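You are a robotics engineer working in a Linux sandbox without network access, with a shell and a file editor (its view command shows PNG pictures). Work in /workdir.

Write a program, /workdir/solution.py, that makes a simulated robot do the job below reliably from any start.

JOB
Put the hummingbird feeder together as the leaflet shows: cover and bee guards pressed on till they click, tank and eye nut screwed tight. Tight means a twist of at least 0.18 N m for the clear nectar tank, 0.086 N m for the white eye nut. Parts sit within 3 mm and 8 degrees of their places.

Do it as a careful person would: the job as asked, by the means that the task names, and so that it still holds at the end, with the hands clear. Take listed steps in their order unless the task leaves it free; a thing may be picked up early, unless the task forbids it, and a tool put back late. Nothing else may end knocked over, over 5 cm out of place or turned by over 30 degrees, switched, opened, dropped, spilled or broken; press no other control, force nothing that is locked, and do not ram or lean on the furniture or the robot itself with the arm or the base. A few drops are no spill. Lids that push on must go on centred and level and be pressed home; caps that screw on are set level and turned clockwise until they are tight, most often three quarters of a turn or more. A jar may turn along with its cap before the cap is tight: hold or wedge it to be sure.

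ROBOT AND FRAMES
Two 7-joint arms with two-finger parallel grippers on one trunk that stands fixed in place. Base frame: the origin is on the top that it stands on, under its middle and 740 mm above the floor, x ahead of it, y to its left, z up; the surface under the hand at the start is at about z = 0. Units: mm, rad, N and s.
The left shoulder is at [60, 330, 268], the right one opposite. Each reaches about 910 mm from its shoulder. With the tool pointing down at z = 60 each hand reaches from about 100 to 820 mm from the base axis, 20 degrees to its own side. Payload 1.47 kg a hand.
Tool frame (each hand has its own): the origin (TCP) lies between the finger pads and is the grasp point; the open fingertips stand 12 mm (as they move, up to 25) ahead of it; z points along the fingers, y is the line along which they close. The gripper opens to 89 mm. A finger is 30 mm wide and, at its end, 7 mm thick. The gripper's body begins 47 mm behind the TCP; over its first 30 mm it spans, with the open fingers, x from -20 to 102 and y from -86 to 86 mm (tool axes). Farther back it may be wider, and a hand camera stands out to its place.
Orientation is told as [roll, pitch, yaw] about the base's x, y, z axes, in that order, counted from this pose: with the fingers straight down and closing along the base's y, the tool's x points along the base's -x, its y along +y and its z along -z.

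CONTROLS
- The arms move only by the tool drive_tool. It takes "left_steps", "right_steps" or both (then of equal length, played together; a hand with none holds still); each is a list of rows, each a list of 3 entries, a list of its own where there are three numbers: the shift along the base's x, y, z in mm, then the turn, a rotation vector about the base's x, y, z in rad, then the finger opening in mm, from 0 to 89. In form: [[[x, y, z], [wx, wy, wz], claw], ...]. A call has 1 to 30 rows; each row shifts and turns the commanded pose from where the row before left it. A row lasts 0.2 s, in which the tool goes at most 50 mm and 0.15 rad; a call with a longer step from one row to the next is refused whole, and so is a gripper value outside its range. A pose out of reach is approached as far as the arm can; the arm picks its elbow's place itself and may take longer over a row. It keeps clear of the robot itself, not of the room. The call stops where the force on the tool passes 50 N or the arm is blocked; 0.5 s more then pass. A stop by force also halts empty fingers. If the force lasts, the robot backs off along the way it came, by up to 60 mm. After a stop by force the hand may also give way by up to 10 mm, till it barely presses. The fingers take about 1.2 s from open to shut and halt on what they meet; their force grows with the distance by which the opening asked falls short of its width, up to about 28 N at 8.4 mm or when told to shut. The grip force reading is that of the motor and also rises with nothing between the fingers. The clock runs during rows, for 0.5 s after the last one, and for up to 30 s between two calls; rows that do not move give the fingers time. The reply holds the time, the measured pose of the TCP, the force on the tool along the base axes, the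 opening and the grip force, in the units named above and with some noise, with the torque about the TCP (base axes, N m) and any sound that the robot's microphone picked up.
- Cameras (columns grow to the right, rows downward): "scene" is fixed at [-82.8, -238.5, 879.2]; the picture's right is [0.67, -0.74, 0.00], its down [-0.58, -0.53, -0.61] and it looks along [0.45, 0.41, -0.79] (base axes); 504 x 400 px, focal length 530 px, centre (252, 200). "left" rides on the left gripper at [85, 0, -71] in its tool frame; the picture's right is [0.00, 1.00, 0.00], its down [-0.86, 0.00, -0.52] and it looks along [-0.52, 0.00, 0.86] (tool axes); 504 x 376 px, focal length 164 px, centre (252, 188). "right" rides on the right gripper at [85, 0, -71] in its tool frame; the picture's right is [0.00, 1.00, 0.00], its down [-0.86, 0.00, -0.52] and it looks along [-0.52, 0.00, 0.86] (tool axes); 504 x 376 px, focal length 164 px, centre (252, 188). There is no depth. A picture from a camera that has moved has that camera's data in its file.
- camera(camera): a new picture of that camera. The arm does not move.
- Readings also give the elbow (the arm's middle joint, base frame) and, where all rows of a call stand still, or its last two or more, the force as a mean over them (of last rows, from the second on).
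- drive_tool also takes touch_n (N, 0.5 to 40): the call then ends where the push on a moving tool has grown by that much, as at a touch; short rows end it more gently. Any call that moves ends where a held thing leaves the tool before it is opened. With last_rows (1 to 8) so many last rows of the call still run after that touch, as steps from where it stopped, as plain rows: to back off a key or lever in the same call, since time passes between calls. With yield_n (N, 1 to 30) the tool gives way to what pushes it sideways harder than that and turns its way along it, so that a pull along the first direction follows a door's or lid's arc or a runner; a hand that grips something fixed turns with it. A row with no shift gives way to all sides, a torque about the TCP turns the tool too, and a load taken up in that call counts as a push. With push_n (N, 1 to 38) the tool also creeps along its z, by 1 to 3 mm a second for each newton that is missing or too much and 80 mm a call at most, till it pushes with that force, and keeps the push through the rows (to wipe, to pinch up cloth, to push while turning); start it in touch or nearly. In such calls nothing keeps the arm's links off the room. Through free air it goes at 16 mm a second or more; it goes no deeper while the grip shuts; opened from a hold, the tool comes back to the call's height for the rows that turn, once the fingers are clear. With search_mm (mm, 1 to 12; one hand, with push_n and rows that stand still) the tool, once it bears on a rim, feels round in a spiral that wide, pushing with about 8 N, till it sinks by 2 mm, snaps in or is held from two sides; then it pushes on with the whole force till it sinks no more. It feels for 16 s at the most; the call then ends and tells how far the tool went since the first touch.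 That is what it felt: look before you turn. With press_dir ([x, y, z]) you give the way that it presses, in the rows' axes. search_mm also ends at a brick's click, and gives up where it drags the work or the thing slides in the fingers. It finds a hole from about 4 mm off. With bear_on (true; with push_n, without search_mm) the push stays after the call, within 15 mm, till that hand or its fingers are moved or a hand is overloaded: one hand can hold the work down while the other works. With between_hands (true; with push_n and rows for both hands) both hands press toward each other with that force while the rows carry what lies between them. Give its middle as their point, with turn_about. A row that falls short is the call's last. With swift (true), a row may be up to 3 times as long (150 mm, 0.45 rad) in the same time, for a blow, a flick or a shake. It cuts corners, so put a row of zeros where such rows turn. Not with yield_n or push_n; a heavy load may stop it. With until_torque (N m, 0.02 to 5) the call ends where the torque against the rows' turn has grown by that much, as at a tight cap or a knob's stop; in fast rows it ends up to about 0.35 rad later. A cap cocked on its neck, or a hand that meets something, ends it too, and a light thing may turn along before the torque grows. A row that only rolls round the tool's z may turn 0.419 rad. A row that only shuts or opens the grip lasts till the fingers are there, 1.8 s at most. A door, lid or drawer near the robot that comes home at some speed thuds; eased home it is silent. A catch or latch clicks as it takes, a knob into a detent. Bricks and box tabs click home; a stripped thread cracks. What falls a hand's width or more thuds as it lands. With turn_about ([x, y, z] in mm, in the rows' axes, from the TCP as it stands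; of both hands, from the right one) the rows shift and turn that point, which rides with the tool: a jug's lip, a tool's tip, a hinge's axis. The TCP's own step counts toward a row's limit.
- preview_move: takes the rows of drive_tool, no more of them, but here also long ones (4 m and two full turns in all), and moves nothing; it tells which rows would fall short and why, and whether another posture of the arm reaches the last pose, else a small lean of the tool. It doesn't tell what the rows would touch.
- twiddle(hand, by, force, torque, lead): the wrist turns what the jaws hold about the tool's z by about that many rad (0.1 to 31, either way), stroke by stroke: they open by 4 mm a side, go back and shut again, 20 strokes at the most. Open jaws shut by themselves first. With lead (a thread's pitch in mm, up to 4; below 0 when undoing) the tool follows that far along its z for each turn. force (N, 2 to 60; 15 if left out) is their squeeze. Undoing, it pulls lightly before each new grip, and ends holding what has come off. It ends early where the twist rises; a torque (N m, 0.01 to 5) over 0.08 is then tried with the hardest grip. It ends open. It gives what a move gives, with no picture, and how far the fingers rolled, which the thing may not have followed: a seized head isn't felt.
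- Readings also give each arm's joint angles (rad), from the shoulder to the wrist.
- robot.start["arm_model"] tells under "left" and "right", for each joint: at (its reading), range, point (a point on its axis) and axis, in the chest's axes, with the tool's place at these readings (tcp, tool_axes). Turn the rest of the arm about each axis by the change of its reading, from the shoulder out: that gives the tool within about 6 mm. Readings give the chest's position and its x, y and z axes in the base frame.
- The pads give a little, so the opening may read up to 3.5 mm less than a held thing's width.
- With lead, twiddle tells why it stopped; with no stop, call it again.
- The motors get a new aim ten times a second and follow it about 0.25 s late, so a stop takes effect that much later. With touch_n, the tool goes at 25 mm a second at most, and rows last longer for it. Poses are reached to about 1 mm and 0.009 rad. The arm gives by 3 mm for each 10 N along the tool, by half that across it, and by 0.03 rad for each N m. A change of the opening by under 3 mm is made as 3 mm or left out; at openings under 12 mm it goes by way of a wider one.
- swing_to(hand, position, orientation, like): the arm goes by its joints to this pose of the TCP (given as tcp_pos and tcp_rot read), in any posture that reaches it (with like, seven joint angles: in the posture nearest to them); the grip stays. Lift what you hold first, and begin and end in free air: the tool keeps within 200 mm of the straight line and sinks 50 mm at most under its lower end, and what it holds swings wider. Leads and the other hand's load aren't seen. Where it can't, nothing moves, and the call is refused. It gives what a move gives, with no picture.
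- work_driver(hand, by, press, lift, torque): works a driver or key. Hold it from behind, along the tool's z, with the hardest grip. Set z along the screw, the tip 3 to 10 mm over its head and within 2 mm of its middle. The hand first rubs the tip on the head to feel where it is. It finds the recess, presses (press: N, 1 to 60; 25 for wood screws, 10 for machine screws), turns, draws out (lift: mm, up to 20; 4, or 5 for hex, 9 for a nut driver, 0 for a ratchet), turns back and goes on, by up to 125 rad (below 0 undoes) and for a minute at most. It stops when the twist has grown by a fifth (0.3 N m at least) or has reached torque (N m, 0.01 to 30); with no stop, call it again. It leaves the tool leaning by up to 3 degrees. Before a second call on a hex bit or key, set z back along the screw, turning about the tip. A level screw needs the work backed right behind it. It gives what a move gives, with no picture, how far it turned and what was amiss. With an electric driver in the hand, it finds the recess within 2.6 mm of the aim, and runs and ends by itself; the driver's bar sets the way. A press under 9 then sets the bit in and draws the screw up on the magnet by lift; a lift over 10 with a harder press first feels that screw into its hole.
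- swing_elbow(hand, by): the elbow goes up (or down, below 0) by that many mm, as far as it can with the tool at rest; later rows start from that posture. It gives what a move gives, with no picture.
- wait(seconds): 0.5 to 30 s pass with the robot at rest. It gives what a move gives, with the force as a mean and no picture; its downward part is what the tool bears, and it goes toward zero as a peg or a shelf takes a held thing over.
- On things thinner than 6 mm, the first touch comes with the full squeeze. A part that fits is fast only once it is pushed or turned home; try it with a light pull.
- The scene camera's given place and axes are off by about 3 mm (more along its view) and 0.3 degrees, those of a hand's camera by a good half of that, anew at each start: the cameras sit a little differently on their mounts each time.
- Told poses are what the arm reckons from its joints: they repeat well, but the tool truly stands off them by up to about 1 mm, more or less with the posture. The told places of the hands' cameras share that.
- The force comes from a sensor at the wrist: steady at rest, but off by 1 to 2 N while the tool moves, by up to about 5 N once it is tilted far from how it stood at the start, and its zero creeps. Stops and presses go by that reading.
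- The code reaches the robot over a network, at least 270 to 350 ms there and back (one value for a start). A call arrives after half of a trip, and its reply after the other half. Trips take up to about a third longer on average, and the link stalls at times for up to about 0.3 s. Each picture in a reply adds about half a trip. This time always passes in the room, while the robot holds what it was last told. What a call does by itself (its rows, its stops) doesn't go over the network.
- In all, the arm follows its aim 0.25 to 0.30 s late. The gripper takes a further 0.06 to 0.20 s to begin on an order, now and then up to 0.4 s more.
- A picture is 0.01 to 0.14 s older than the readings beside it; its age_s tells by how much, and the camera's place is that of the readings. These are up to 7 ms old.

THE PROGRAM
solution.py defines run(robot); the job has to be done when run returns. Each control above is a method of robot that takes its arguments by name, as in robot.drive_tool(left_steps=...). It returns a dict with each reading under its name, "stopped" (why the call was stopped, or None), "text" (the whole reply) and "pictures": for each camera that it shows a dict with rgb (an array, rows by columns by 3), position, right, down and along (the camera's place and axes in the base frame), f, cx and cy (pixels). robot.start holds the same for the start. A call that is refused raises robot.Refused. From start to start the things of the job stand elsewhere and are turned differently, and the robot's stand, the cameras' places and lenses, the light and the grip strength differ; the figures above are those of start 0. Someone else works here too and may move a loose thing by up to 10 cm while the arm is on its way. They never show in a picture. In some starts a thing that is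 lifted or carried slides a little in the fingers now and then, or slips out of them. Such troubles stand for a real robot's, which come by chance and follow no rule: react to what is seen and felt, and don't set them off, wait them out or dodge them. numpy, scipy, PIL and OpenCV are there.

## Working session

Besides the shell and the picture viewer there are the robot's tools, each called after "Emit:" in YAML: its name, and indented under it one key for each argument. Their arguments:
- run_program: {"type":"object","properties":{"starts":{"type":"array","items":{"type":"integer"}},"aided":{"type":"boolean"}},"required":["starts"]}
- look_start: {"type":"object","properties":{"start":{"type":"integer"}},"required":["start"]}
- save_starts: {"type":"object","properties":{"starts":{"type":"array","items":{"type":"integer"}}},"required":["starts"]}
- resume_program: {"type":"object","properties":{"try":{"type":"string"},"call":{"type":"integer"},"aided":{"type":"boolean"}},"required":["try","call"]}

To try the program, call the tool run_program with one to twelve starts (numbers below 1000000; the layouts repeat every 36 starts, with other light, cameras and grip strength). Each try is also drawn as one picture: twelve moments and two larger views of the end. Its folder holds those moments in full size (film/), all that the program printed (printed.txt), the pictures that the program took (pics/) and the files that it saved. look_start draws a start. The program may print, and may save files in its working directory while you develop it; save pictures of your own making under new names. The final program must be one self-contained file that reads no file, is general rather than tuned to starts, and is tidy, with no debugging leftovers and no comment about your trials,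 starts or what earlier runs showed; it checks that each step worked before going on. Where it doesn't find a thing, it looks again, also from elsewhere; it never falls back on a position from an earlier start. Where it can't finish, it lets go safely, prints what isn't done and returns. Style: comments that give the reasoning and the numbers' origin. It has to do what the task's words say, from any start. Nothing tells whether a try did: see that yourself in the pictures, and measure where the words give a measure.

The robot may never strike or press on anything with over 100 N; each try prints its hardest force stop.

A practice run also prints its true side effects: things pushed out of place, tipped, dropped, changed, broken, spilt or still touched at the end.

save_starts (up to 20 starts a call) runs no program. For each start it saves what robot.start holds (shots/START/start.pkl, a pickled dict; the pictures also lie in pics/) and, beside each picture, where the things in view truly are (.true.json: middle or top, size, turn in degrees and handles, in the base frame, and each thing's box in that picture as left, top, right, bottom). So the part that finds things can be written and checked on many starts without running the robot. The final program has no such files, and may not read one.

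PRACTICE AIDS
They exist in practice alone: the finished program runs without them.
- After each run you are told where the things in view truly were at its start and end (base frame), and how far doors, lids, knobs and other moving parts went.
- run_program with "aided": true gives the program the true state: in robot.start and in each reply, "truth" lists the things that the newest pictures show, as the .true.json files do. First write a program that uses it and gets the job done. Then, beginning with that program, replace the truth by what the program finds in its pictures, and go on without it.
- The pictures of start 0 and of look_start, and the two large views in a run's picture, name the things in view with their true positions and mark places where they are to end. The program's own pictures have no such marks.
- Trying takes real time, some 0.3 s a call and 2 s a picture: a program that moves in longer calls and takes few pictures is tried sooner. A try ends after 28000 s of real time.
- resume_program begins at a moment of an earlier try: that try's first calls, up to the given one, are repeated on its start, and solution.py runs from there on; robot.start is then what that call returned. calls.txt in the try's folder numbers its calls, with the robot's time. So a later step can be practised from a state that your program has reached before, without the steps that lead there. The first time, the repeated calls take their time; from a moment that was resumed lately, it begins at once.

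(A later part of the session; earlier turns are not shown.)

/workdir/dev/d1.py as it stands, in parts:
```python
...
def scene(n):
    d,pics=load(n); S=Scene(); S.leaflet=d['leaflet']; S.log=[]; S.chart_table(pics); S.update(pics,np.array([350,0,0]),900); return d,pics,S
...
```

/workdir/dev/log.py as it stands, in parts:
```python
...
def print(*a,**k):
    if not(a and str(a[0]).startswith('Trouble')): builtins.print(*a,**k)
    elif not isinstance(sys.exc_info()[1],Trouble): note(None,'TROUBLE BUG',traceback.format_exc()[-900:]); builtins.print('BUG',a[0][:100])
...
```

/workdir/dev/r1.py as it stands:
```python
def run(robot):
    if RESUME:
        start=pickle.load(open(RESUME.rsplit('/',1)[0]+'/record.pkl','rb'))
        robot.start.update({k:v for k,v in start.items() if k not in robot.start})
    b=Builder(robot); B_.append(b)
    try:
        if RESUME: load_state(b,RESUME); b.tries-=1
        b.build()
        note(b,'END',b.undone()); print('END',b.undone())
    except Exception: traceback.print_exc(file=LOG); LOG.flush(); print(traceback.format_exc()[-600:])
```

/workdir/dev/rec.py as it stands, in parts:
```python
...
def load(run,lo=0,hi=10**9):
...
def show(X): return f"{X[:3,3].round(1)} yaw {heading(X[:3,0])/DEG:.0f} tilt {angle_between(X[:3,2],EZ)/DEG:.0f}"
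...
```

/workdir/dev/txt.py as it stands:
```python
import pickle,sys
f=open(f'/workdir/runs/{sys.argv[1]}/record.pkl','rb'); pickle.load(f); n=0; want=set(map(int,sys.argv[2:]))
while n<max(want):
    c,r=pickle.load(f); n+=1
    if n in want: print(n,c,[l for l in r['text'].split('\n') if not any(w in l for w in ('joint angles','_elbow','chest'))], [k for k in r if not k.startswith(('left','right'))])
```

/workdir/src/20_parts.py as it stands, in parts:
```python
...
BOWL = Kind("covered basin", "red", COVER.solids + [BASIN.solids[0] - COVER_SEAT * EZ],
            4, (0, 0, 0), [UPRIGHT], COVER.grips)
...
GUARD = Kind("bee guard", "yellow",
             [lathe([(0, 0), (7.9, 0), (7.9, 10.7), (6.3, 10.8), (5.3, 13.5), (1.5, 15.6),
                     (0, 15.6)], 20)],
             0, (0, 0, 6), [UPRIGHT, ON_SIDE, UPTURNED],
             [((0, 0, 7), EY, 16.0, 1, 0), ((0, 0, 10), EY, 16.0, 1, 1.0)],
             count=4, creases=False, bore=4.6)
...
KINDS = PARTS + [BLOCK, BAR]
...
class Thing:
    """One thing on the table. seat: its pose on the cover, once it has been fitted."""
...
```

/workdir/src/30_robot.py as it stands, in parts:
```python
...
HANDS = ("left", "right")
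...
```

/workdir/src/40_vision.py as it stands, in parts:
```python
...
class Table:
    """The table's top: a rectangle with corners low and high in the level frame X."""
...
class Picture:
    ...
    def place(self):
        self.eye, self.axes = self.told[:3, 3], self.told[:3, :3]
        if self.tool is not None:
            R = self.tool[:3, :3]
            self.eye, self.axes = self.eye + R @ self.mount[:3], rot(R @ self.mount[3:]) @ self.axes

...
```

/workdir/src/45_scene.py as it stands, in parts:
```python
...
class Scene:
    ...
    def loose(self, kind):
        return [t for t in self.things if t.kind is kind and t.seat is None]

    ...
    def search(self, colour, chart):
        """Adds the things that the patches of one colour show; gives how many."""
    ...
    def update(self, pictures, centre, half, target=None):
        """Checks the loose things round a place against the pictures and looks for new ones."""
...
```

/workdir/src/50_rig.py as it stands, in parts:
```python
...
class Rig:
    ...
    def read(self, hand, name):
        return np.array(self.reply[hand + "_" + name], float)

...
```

```bash
cd /workdir && cat dev/crop.py; python3 dev/crop.py 035_start24 "(330,70,40)" 110 496 498 556 558; python3 dev/txt.py 035_start24 493 495 497 | cut -c1-300 | grep -v -E "^left|joint|elbow|chest"
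```

```text
exec(open('/workdir/dev/rec.py').read())
run=sys.argv[1]; c=np.array(eval(sys.argv[2]),float); R=float(sys.argv[3]); calls=list(map(int,sys.argv[4:]))
w,P=load(run,min(calls)-6,max(calls)); tiles=[]
for n in calls:
    n=max(k for k in P if k<=n); p=P[n]; uv=p.project(c); d=(c-p.eye)@p.axes[:,2]; s=170/(R/d*p.f)
    im=cv2.warpAffine(p.rgb,np.array([[s,0,170-s*uv[0]],[0,s,170-s*uv[1]]]),(340,340),flags=cv2.INTER_CUBIC); im=(np.clip(im/255,0,1)**.7*255).astype(np.uint8)[...,::-1].copy()
    cv2.putText(im,str(n),(4,16),0,.55,(0,255,255),2); tiles.append(im)
while len(tiles)%4 and len(tiles)>4: tiles.append(0*im)
cv2.imwrite('v/a.png',np.concatenate([np.concatenate(tiles[i:i+4],1) for i in range(0,len(tiles),4)]))
493 drive_tool ['clock: 826.4', 'left_tcp_pos: [262.0, 676.2, 350.0]', 'left_tcp_rot: [-0.002, 0.005, -2.1]', 'left_contact_force: [0.3, 0.6, 0.5]', 'left_ft_torque: [-0.12, 0.03, -0.01]', 'left_opening: 88.8', 'left_finger_force: 0.0', 'right_tcp_pos: [514.8, -313.4, 51.2]', 'right_tcp_rot: [0.007,
495 drive_tool ['clock: 831.4', 'left_tcp_pos: [262.1, 676.2, 350.0]', 'left_tcp_rot: [-0.002, 0.005, -2.1]', 'left_contact_force: [0.4, 0.6, 0.5]', 'left_ft_torque: [-0.13, 0.05, -0.01]', 'left_opening: 88.8', 'left_finger_force: 0.0', 'right_tcp_pos: [296.9, 15.3, 111.5]', 'right_tcp_rot: [0.001, 
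497 drive_tool ['clock: 834.1', 'left_tcp_pos: [262.1, 676.2, 350.0]', 'left_tcp_rot: [-0.002, 0.005, -2.1]', 'left_contact_force: [0.4, 0.5, 0.4]', 'left_ft_torque: [-0.11, 0.05, 0.0]', 'left_opening: 88.8', 'left_finger_force: 0.0', 'right_tcp_pos: [342.0, 85.7, 111.7]', 'right_tcp_rot: [0.002, 0.
```

View /workdir/v/a.png

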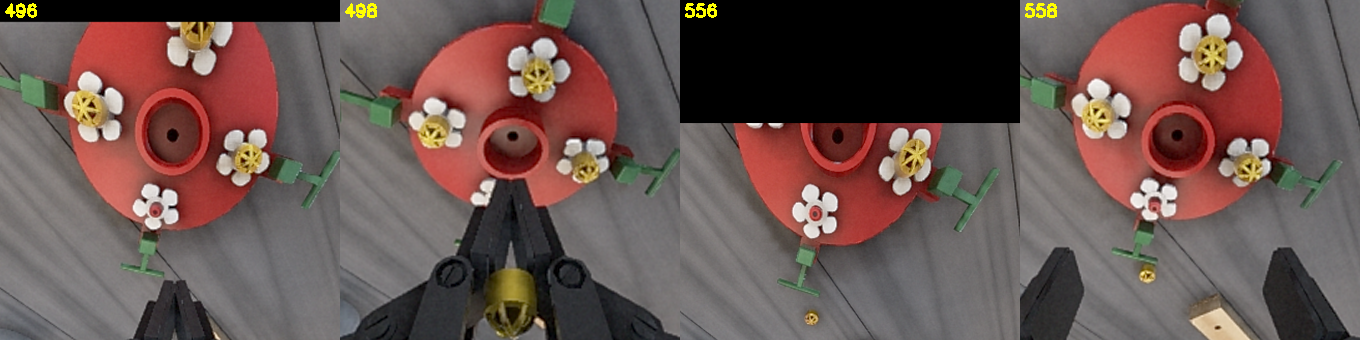

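```bash
cd /workdir && cat > dev/st.py <<'E'
exec(open('/workdir/dev/rec.py').read())
import resource; resource.setrlimit(resource.RLIMIT_AS,(3<<30,3<<30))
class Up(pickle.Unpickler):
    def persistent_load(s,n): return next(k for k in KINDS+[BOWL] if k.name==n)
def state(w,path):
    d,sc,things,fi,mounts,asked,reply=Up(open(path,'rb')).load()
    w.scene.__dict__.update(sc); w.scene.things=[]; w.scene.table=Table(**sc['table'])
    for t in things: x=Thing(t['kind'],t['X']); x.__dict__.update(t); w.scene.things.append(x)
    w.feeder=None if fi is None else w.scene.things[fi]
    for h in HANDS: w.rig.mounts[h][:]=mounts[h]
def setup(run,k,calls):
    w,P=load(run,min(calls)-6,max(calls)); state(w,f'/workdir/runs/{run}/state_{k}.pkl'); pics=[P[c] for c in calls]
    for p in pics: p.table=w.scene.table; p.place()
    return w,pics
E
cat > /tmp/t.py <<'E'
exec(open('/workdir/dev/st.py').read())
import faulthandler; faulthandler.dump_traceback_later(100,exit=True)
w,pics=setup('035_start24',553,[556,558]); t=w.scene.loose(GUARD)[0]; t0=time.time()
w.scene.update(pics,t.middle,180,t); print(time.time()-t0,[(show(t.X),t.rating) for t in w.scene.loose(GUARD)],resource.getrusage(0).ru_maxrss/1e3)
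E
python3 /tmp/t.py 2>&1 | tail -20; grep -h "held" runs/03[345]_*/notes.txt | python3 -c "
import sys,re,collections
D=collections.defaultdict(list)
for l in sys.stdin:
    m=re.search(r'held (.*?) \[.*found (\S+) (\S+)',l); D[m[1]].append(max(float(m[2]),float(m[3])))
for k,v in D.items(): print(k,len(v),sorted(v)[:12])"
```

```text
18.90128493309021 [('[226.3 -15.8   0. ] yaw 5 tilt 0', np.float64(0.6577236923400094))] 428.984
cover 25 [0.73, 0.75, 0.77, 0.78, 0.78, 0.8, 0.81, 0.82, 0.82, 0.83, 0.84, 0.86]
perch 109 [0.46, 0.47, 0.55, 0.57, 0.6, 0.61, 0.61, 0.62, 0.63, 0.64, 0.64, 0.64]
flower 103 [0.61, 0.62, 0.65, 0.66, 0.66, 0.68, 0.68, 0.69, 0.69, 0.7, 0.7, 0.7]
bee guard 156 [0.1, 0.51, 0.58, 0.65, 0.7, 0.71, 0.72, 0.72, 0.73, 0.73, 0.74, 0.75]
tank 52 [0.54, 0.56, 0.57, 0.59, 0.62, 0.63, 0.64, 0.64, 0.66, 0.67, 0.69, 0.69]
rain hat 23 [0.93, 0.95, 0.95, 0.97, 0.97, 0.98, 0.98, 0.98, 0.98, 0.99, 0.99, 0.99]
ant moat 23 [0.56, 0.58, 0.63, 0.64, 0.68, 0.68, 0.69, 0.7, 0.7, 0.7, 0.71, 0.71]
eye nut 49 [0.48, 0.53, 0.55, 0.56, 0.57, 0.61, 0.62, 0.63, 0.64, 0.69, 0.69, 0.71]
```

```bash
cd /workdir && for s in 22 23 25 26 27 28 29; do echo "== $s"; grep -E "tighten|seated (tank|eye)|pop|GONE" runs/035_start$s/notes.txt | awk '/seated/{print prev; print} {prev=$0} /pop|GONE/{print}' | cut -c1-130; done; grep -E "plan eye nut|inspect eye nut|TROUBLE" runs/035_start26/notes.txt runs/035_start22/notes.txt | cut -c16-200; python3 - <<'E'
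from PIL import Image
ims=[Image.open(f'/workdir/runs/035_start{s}/film.png') for s in (22,26,28)]; print(ims[0].size)
import os; print(os.listdir('/workdir/runs/035_start22/film'))
E
```

```text
== 22
#644 1013s tighten 0.29 22.68 [ 0.3 -0.5 -0.4] [-1.5 -0.9 21.6]
#652 1023s seated tank [-0.65 -0.44 -0.09] 0.50 0.80 0.74
#909 1735s tighten 0.14 9.80 [ 0.   0.2 -0.2] [-1.5  0.2  9. ]
#917 1748s seated eye nut [-0.07  1.33 -2.75] 5.11 0.65 0.34
== 23
#635 837s tighten 0.29 18.36 [ 0.2  0.4 -0.5] [-2.2 -0.3 18.4]
#643 849s seated tank [-0.8  -0.11 -0.92] 0.48 0.83 0.85
#857 1773s tighten 0.15 9.80 [ 0.2 -0.4  0.1] [ 0.6 -0.5 10. ]
#864 1788s seated eye nut [ 0.2   0.01 -0.83] 13.06 1.00 0.26
== 25
#802 1325s tighten 0.29 20.52 [-0.3  0.2 -0.7] [ 0.5 -1.1 21.2]
#810 1336s seated tank [ 0.06 -0.49 -1.18] 0.44 0.86 0.84
#1011 2044s tighten 0.13 9.80 [ 0.  -0.1 -0.5] [0.6 0.9 9.2]
#1018 2060s seated eye nut [ 0.87  0.44 -1.23] 5.00 0.66 0.32
== 26
#669 1087s tighten 0.29 18.36 [-0.1  0.4 -0.7] [-1.1 -1.4 18.4]
#677 1096s seated tank [-0.8  -0.77 -0.37] 0.57 0.89 0.84
#1113 2641s tighten 0.13 13.93 [ 0.3 -0.2 -0.1] [-1.1 -0.5 13. ]
#1121 2654s seated eye nut [-0.9  -0.48 -1.02] 15.82 0.89 0.00
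== 27
#655 1148s tighten 0.28 20.52 [ 0.1 -0.1 -0.4] [ 1.1 -1.1 19.8]
#664 1157s seated tank [ 0.5   0.06 -0.78] 0.28 0.86 0.76
#867 1910s tighten 0.17 12.90 [ 0.1  0.1 -0.1] [-1.2  0.3 13.7]
#874 1922s seated eye nut [ 0.32  0.52 -1.27] 3.86 0.65 0.34
== 28
#679 1045s tighten 0.28 18.36 [-0.3  0.1 -0.6] [ 0.  -1.7 18.7]
#687 1053s seated tank [-0.04 -0.73  0.38] 0.32 0.89 0.37
#883 1631s tighten 0.14 11.87 [ 0.3 -0.1 -0.2] [ 1.4 -1.5 11.4]
#891 1643s seated eye nut [0.84 0.15 0.03] 2.64 0.48 0.36
== 29
#635 863s tighten 0.30 22.68 [-0.2  0.2 -0.8] [-1.9 -1.2 22.4]
#643 873s seated tank [-0.86 -0.03 -0.38] 0.39 0.84 0.83
#927 1881s tighten 0.14 10.84 [ 0.3  0.  -0.1] [-1.3 -0.2 10.2]
#935 1893s seated eye nut [ 0.83 -0.01  0.31] 5.91 0.59 0.42
6/notes.txt:#539 736s plan eye nut [380.1  58.3  14.2] yaw -129.9 tilt 103.7 right Spot cost 6.81 w 22.2 lean 44>38 to [ 428. -340.   12.]
6/notes.txt:#545 746s inspect eye nut True [379.3  58.7  14.4] yaw -130.0 tilt 104.0 (0.71, 0.93, 2) 19
6/notes.txt:#545 752s plan eye nut [379.3  58.7  14.4] yaw -130.0 tilt 104.0 right Spot cost 6.81 w 22.2 lean 44>38 to [ 428. -340.   12.]
6/notes.txt:#740 1173s plan eye nut [ 427.2 -340.6    5.3] yaw -90.4 tilt 20.0 right Seat cost 1.30 w 29.4 lean 20>0 to [466. -59. 188.]
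6/notes.txt:#748 1183s inspect eye nut True [ 398.1 -341.7   14.1] yaw -90.7 tilt 103.2 (0.82, 0.98, 2) 19
6/notes.txt:#748 1185s plan eye nut [ 398.1 -341.7   14.1] yaw -90.7 tilt 103.2 right Spot cost 24.10 w 22.2 lean 6>2 to [310. 138.  14.]
6/notes.txt:#753 1190s inspect eye nut True [ 398.  -341.7   14. ] yaw -90.8 tilt 102.7 (0.77, 0.97, 2) 19
6/notes.txt:#753 1191s plan eye nut [ 398.  -341.7   14. ] yaw -90.8 tilt 102.7 right Spot cost 13.90 w 42.7 lean 41>41 to [318. 108.  23.]
6/notes.txt:#773 1219s plan eye nut [316.7 108.4  24. ] yaw -5.1 tilt 83.0 right Spot cost 1.69 w 8.2 lean 23>58 to [300. 119.   0.]
6/notes.txt:#779 1226s inspect eye nut True [316.4 123.1  14.7] yaw 28.1 tilt 103.9 (0.69, 0.9, 2) 19
6/notes.txt:#779 1227s plan eye nut [316.4 123.1  14.7] yaw 28.1 tilt 103.9 right Spot cost 5.79 w 22.2 lean 30>54 to [296. 113.  13.]
6/notes.txt:#784 1233s inspect eye nut True [316.7 123.   14.3] yaw 28.0 tilt 103.5 (0.75, 0.94, 2) 19
6/notes.txt:#784 1234s plan eye nut [316.7 123.   14.3] yaw 28.0 tilt 103.5 right Spot cost 5.77 w 22.2 lean 29>54 to [296. 113.  13.]
6/notes.txt:#812 1270s plan eye nut [296.1 113.   11.9] yaw 150.0 tilt 21.0 left Seat cost 0.65 w 8.2 lean 21>0 to [466. -59. 188.]
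6/notes.txt:#820 1284s inspect eye nut True [308.4 140.8  13.9] yaw -27.4 tilt 101.9 (0.8, 0.97, 2) 19
6/notes.txt:#820 1288s plan eye nut [308.4 140.8  13.9] yaw -27.4 tilt 101.9 left Spot cost 4.46 w 29.4 lean 34>58 to [398. 177.   2.]
6/notes.txt:#826 1298s inspect eye nut True [309.  141.   14.2] yaw -26.8 tilt 103.4 (0.71, 0.93, 2) 19
6/notes.txt:#826 1301s plan eye nut [309.  141.   14.2] yaw -26.8 tilt 103.4 left Spot cost 4.56 w 29.4 lean 28>58 to [397. 175.   3.]
6/notes.txt:#847 1327s plan eye nut [397.3 174.4   3.3] yaw 150.2 tilt 16.9 left Seat cost 0.39 w 8.2 lean 17>0 to [466. -59. 188.]
6/notes.txt:#852 1334s inspect eye nut True [395.7 174.2   0.1] yaw 150.1 tilt 0.4 (0.71, 0.95, 2) 19
6/notes.txt:#852 1334s plan eye nut [395.7 174.2   0.1] yaw 150.1 tilt 0.4 left Seat cost 0.27 w 8.2 lean 0>0 to [466. -59. 188.]
2/notes.txt:#719 1110s plan eye nut [  5.  116.1  11.1] yaw -67.9 tilt 82.6 left Spot cost 9.61 w 8.2 lean 0>26 to [439.  96.  15.]
2/notes.txt:#724 1117s inspect eye nut True [  7.9 120.6  14.2] yaw -167.5 tilt 103.5 (0.8, 0.92, 2) 19
2/notes.txt:#724 1118s plan eye nut [  7.9 120.6  14.2] yaw -167.5 tilt 103.5 left Spot cost 11.28 w 22.2 lean 6>6 to [478.  90.  14.]
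2/notes.txt:#749 1154s plan eye nut [477.7  89.9  14.2] yaw 60.0 tilt 103.1 right Spot cost 4.43 w 29.4 lean 28>58 to [435. 123.   3.]
2/notes.txt:#759 1169s inspect eye nut True [478.   88.1  14.2] yaw 60.4 tilt 103.8 (0.67, 0.91, 2) 19
2/notes.txt:#759 1172s plan eye nut [478.   88.1  14.2] yaw 60.4 tilt 103.8 right Spot cost 4.46 w 29.4 lean 36>58 to [438. 122.   2.]
2/notes.txt:#784 1200s plan eye nut [438.6 122.    1.6] yaw -135.0 tilt 9.2 right Seat cost 0.53 w 29.4 lean 9>0 to [235.  -2. 188.]
2/notes.txt:#789 1205s inspect eye nut True [437.1 122.5   0. ] yaw 38.6 tilt 0.3 (0.61, 0.98, 2) 19
2/notes.txt:#789 1205s plan eye nut [437.1 122.5   0. ] yaw 38.6 tilt 0.3 right Seat cost 0.49 w 29.4 lean 0>0 to [235.  -2. 188.]
(1280, 1000)
['03_166s.png', '10_1339s.png', '11_1605s.png', '08_921s.png', '01_57s.png', '00_0s.png', '09_1143s.png', '04_270s.png', '07_747s.png', '05_372s.png', '02_102s.png', '06_570s.png']
```

```bash
cd /workdir && wc -l src/*.py && cat mk.sh && cat src/75_look.py
```

```text
   194 src/10_geom.py
   196 src/20_parts.py
   222 src/30_robot.py
   380 src/40_vision.py
   270 src/45_scene.py
   101 src/50_rig.py
   424 src/60_plan.py
   158 src/70_move.py
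   228 src/75_look.py
   657 src/80_job.py
     7 src/90_run.py
  2837 total
#!/bin/sh
# ./mk.sh [runs/NNN_startS/state_CALL.pkl]   (dev build with logging)
cd /workdir && (cat src/[1-8]*.py dev/log.py; if [ -n "$1" ]; then echo "RESUME='/workdir/$1'"; else echo "RESUME=None"; fi; cat dev/r1.py) > solution.py && python3 -m py_compile solution.py


# ======================================================================================
# Looking
# ======================================================================================

# Azimuth from the shoulder (degrees, toward the arm's own side), radius and outward lean. The
# upright views cover the table up to the arm's foot, the leaning ones all that it can reach.
SURVEY = ((55, 380, 0), (55, 540, 0.5), (5, 540, 0.5), (5, 380, 0), (-45, 380, 0), (-45, 540, 0.5))
LUGS = COVER.fine[np.linalg.norm(COVER.fine[:, :2], axis=1) > 68]


class Watcher(Mover):
    """Takes the hand cameras to where they see what is needed."""

    def __init__(self, robot):
        super().__init__(robot)
        self.feeder = None          # the covered basin, once the cover is on
        self.calibrated = set()
        self.tries = 0              # since the last part was fitted; each looks from another side

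    def picture(self, hand):
        picture = self.rig.picture(hand)
        picture.table = self.scene.table
        load = self.state(hand)[1]
        if load is not None:
            picture.own.append((load.kind.mesh, picture.tool @ inv(load.G)))
        return picture

    def follow_load(self, pictures):
        """Sees whether the part has slid or pivoted between the pads, and follows it if so."""
        load, kind = self.load, self.load.kind
        views, X = [p.in_hand() for p in pictures[-2:]], inv(load.G)
        stays = fit(kind, X, views, (0.3, 0.3, 0.5, 0.01, 0.01, 0.01), (1.5,))[1]
        Y, found = fit(kind, X, views, (2, 0.3, 5, 0.01, 0.15, 0.02), (8, 5, 3, 2, 1.5))
        # Along the line of sight the fit is unsure, so only what moves in the picture counts.
        moved = np.linalg.norm(views[0].project(apply(Y, kind.cloud)) - views[0].project(apply(X, kind.cloud)), axis=1).mean()
        self.note("held", kind.name, apply(Y, kind.middle) - apply(X, kind.middle),
                  rotvec(Y @ inv(X)) / DEG, "moved", moved, "found", stays, found)
        if moved > 3 and found > max(0.5, stays + 0.2):
            self.note("SLIP")
            load.G, load.slid = inv(Y), True
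            for picture in pictures:
                picture.own[1] = (kind.mesh, picture.tool @ Y)

    def note(self, *words):
        pass

    def find_leaflet(self):
        rig, shots = self.rig, self.rig.robot.start["pictures"]
        pictures = [rig.picture(hand, shots[hand]) for hand in HANDS]
        self.scene.leaflet = find_leaflet(pictures + [Picture(shots["scene"], rig.shapes())])

    def survey(self, turn=0.0):
        """Looks the whole table over with both hands, then closer wherever a patch is in doubt."""
        scene, pictures = self.scene, []
        for hand in HANDS:
            arm = self.rig.arms[hand]
            for azimuth, radius, lean in SURVEY:
                for z, less in itertools.product((300, HIGH), (0, 70, 140)):
                    T = arm.pose_at(arm.side * azimuth * DEG + turn, radius - less, z, 0, 0, -lean)
                    if self.can_look_from(self.room(hand), hand, T):
                        if self.visit(hand, T, 89.0):
                            pictures.append(self.picture(hand))
                        break
        if scene.leaflet is None:
            scene.leaflet = find_leaflet(pictures)
        scene.chart_table(pictures)
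        scene.update(pictures, TABLE_MIDDLE, 900)
        for colour, near in list(scene.hints):
            if any(kind.colour == colour for kind in scene.missing()):
                self.look_round(near)

    def viewpoints(self, hand, near, clear, like, others):
        """Pairs of tool poses from which the camera sees a place from two sides, the TCP at least
        `clear` away from it. The first is nearly over it. The second has it between the fingers,
        if possible with the tool turned like the pose given."""
        room, arm, load = self.room(hand), self.rig.arms[hand], self.state(hand)[1]
        clouds = [apply(t.X, t.kind.cloud) for t in others if t.middle[2] > near[2] + 15]

        def serves(T):
            eye = apply(T, CAMERA)
            if not (all(segment_distances(eye, near, cloud).min() > 3 for cloud in clouds)
                    and self.can_look_from(room, hand, T)):
                return False
            balls = np.r_[room.fixed, with_cables(arm.balls(arm.posture(T)))[LINK_OF < 4]]
            return (segment_distances(eye, near, balls[:, :3]) > balls[:, 3] + 5).all()

        leans = [(0, 0)] + [size * level(a * PI / 4)[1::-1] for size in (-0.4, -0.8)
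                            for a in (0, 4, 1, -1, 2, -2, 3, -3)]
        turns = [arm.pose_at(heading(near - arm.shoulder), 0, 0, roll, *lean)[:3, :3]
                 for lean in leans for roll in np.roll((0, 1.5, -1.5, 2.6, -2.6), 1 - self.tries)]
        ways = [] if like is None else [(more, like[:3, :3]) for more in (0, 25, 60)]
        for more, R in ways + list(itertools.product((0, 60, 130, 230), turns)):
            T = backed(pose(near, R), clear + more)
            flat = rot(align(R[:, 2], -EZ)) @ R
            offsets = [(-85, 0), (-60, 60), (-60, -60), (0, 75), (0, -75)]
            if load is not None and load.kind.radius > 35:     # a wide load hides what is under it
                T, offsets = shifted(T, flat @ (-95, 0, 0)), [(0, 70), (0, -70)]
            if serves(T):
                yield from itertools.islice(((U, T) for U in (shifted(T, flat @ (x, y, 0)) for x, y in offsets)
                                             if serves(U)), 1)

    def look(self, hand, near, size, clear, like=None, past=()):
        """Two or more close pictures that show a place of that size; past: things that may hide it."""
        pictures, others = [], [t for t in self.scene.things if t not in past]
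        for pair in itertools.islice(self.viewpoints(hand, near, clear, like, others), 6):
            pictures += [self.picture(hand) for T in pair if self.visit(hand, T, 89.0)]
            if len(self.scene.views(near + 0.5 * size * PROBES, pictures, others)) > 1:
                if self.state(hand)[1] is not None:
                    self.follow_load(pictures)
                return pictures
        raise Trouble(f"the {hand} hand can't get a view")

    def look_round(self, near):
        """Brings what is known round a place up to date, with whichever hand gets there."""
        clear = 240 if TANK in self.scene.missing() else 130      # it may stand there, 175 mm tall
        near = near * (1, 1, 0) + 10 * EZ
        past = [t for t in self.scene.things if norm((t.middle - near)[:2]) < t.kind.radius + 15]
        for hand in sorted(HANDS, key=lambda h: abs(norm(near - self.rig.arms[h].shoulder) - 520)):
            try:
                self.scene.update(self.look(hand, near, 20, clear, past=past), near, 220)
                return
            except Trouble:
                continue

    def inspect(self, hand, thing, like=None):
        """Measures a loose thing from close by; forgets it if it is no longer there."""
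        top = apply(thing.X, thing.kind.hull)[:, 2].max()
        clear = max(top - thing.middle[2] + 55, 1.3 * thing.kind.radius)
        pictures = self.look(hand, thing.middle, thing.kind.radius, clear, like, [thing])
        self.scene.update(pictures, thing.middle, 180, thing)

    def calibrate(self, hand, thing):
        """A camera sits up to 3 mm off its told place. That error turns with the hand while the
        basin stays, so pictures from all round it tell the two apart."""
        arm, pictures = self.rig.arms[hand], []
        near = thing.middle
        top = max(apply(t.X, t.kind.hull)[:, 2].max() for t in self.feeder_parts() + [thing])
        for roll, back in ((-2.4, 0), (-1.2, 75), (0, 0), (1.2, 75), (2.4, 0)):
            for z in top + np.array([80, 130, 200]):
                T = pose((near[0], near[1], z), arm.pose_at(heading(near - arm.shoulder), 0, 0, roll)[:3, :3])
                T = T @ pose((-back, 0, 0))
                if self.room(hand).allows(T, 89):
                    if self.visit(hand, T, 89.0):
                        pictures.append(self.picture(hand))
                    break
        others = [t for t in self.scene.things if t is not thing]
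        mount, X = self.rig.mounts[hand], upright(thing.X, COVER_SEAT * (thing.kind is BOWL))
        for reaches in ((8, 6, 4), (3, 2, 1.5)):
            X, found = fit(thing.kind, X, pictures, (5, 5, 0.3, 0.002, 0.002, 0.1), reaches, None, others, mount)
        self.note("mount", hand, mount * (1, 1, 1, 1000, 1000, 1000), found, len(pictures), X)
        if len(pictures) < 3 or found < 0.6:
            mount[:] = 0
            raise Trouble(f"the {hand} camera could not be calibrated")
        self.calibrated.add(hand)

    def feeder_parts(self):
        return [t for t in self.scene.things if t.seat is not None or t is self.feeder]

    def set_feeder(self, X):
        self.feeder.X = X
        for thing in self.scene.things:
            if thing.seat is not None:
                thing.X = X @ thing.seat

    def landmark(self):
        """The part by which the feeder is found: the cover, till the hat hides it."""
        return next((t for t in self.feeder_parts() if t.kind is HAT), self.feeder)

    def turn_of_feeder(self, X, pictures, loose):
        """The turn from pose X at which its lugs, perches and flowers lie best on their colours.
        Its edges show no more than about 3 degrees of turn."""
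        angles = np.arange(-45, 45) * DEG
        marks = [(COVER, LUGS)] + [(t.kind, apply(t.seat, t.kind.fine))
                                   for t in self.feeder_parts() if t.kind in (PERCH, FLOWER)]
        scores = -0.1 * np.abs(angles)       # where nothing shows, it hasn't turned
        for kind, points in marks:
            places = apply(X, points @ about_z(-angles))
            for picture, usable in self.scene.masks(kind, places[45].mean(0), pictures, loose):
                scores += sample(picture.share(kind.colour) * usable, picture.project(places)).mean(1)
        return angles[scores.argmax()]

    def fit_feeder(self, X, pictures):
        """Fits the cover's pose, beginning at X. Gives the share of outline found, and the pose."""
        parts, mark = self.feeder_parts(), self.landmark()
        loose = [t for t in self.scene.things if t not in parts]

        def fitted(X):
            if mark is self.feeder:
                seated = [Thing(t.kind, X @ t.seat) for t in parts if t is not mark]
                Y, found = fit(BOWL, X, pictures, (4, 4, 1, 0.003, 0.003, 0.1), others=loose + seated)
                return found, upright(Y, COVER_SEAT)
            # What matters under the hat is the stem, which the hat's hub is round.
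            Y, found = fit(HAT, X @ mark.seat, pictures, (4, 4, 2, 0.03, 0.03, 0.001), others=loose)
            return found, shifted(X, apply(Y - X @ mark.seat, (0, 0, 30)) * (1, 1, 0))

        found, X = fitted(X)
        turn = self.turn_of_feeder(X, pictures, loose)
        again = fitted(X @ spin(EZ, turn)) if abs(turn) > 1.5 * DEG else (found, X)
        self.note("feeder", mark.kind.name, X, found, "turn", turn / DEG, *again)
        return again if again[0] > found - 0.02 else (found, X)

    def measure_feeder(self, pictures):
        """Finds the feeder again, since pushing drags and turns it. Gives whether it was found."""
        scene, mark = self.scene, self.landmark()
        found, X = self.fit_feeder(self.feeder.X, pictures)
        if found < 0.8:
            loose = [t for t in scene.things if t not in self.feeder_parts()]
            masks = scene.masks(mark.kind, mark.middle, pictures, loose)
            Y = match(mark.kind, [mark.X], mark.middle, 120, masks)[0][1]
            afar = self.fit_feeder(Y @ inv(mark.X) @ self.feeder.X, pictures)
            found, X = max((found, X), afar, key=lambda pair: pair[0])
        if found > 0.5:
            self.set_feeder(X)
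        return found > 0.5

    def check_perches(self, pictures):
        """A perch only stands in its socket; one that has been knocked out is to be fitted again.
        Seated ones overlap their colour by 0.6 and more, or by 0.3 in one view past the hat."""
        scene = self.scene
        for perch in [t for t in self.feeder_parts() if t.kind is PERCH]:
            others = [t for t in scene.things if t is not perch]
            views = scene.views(apply(perch.X, PERCH.hull), pictures, others)
            if len(views) > (self.landmark().kind is HAT) and scene.overlap(perch, views, 3) < 0.2:
                self.note("PERCH GONE", perch.X)
                scene.things.remove(perch)
                self.lost = perch.middle
```

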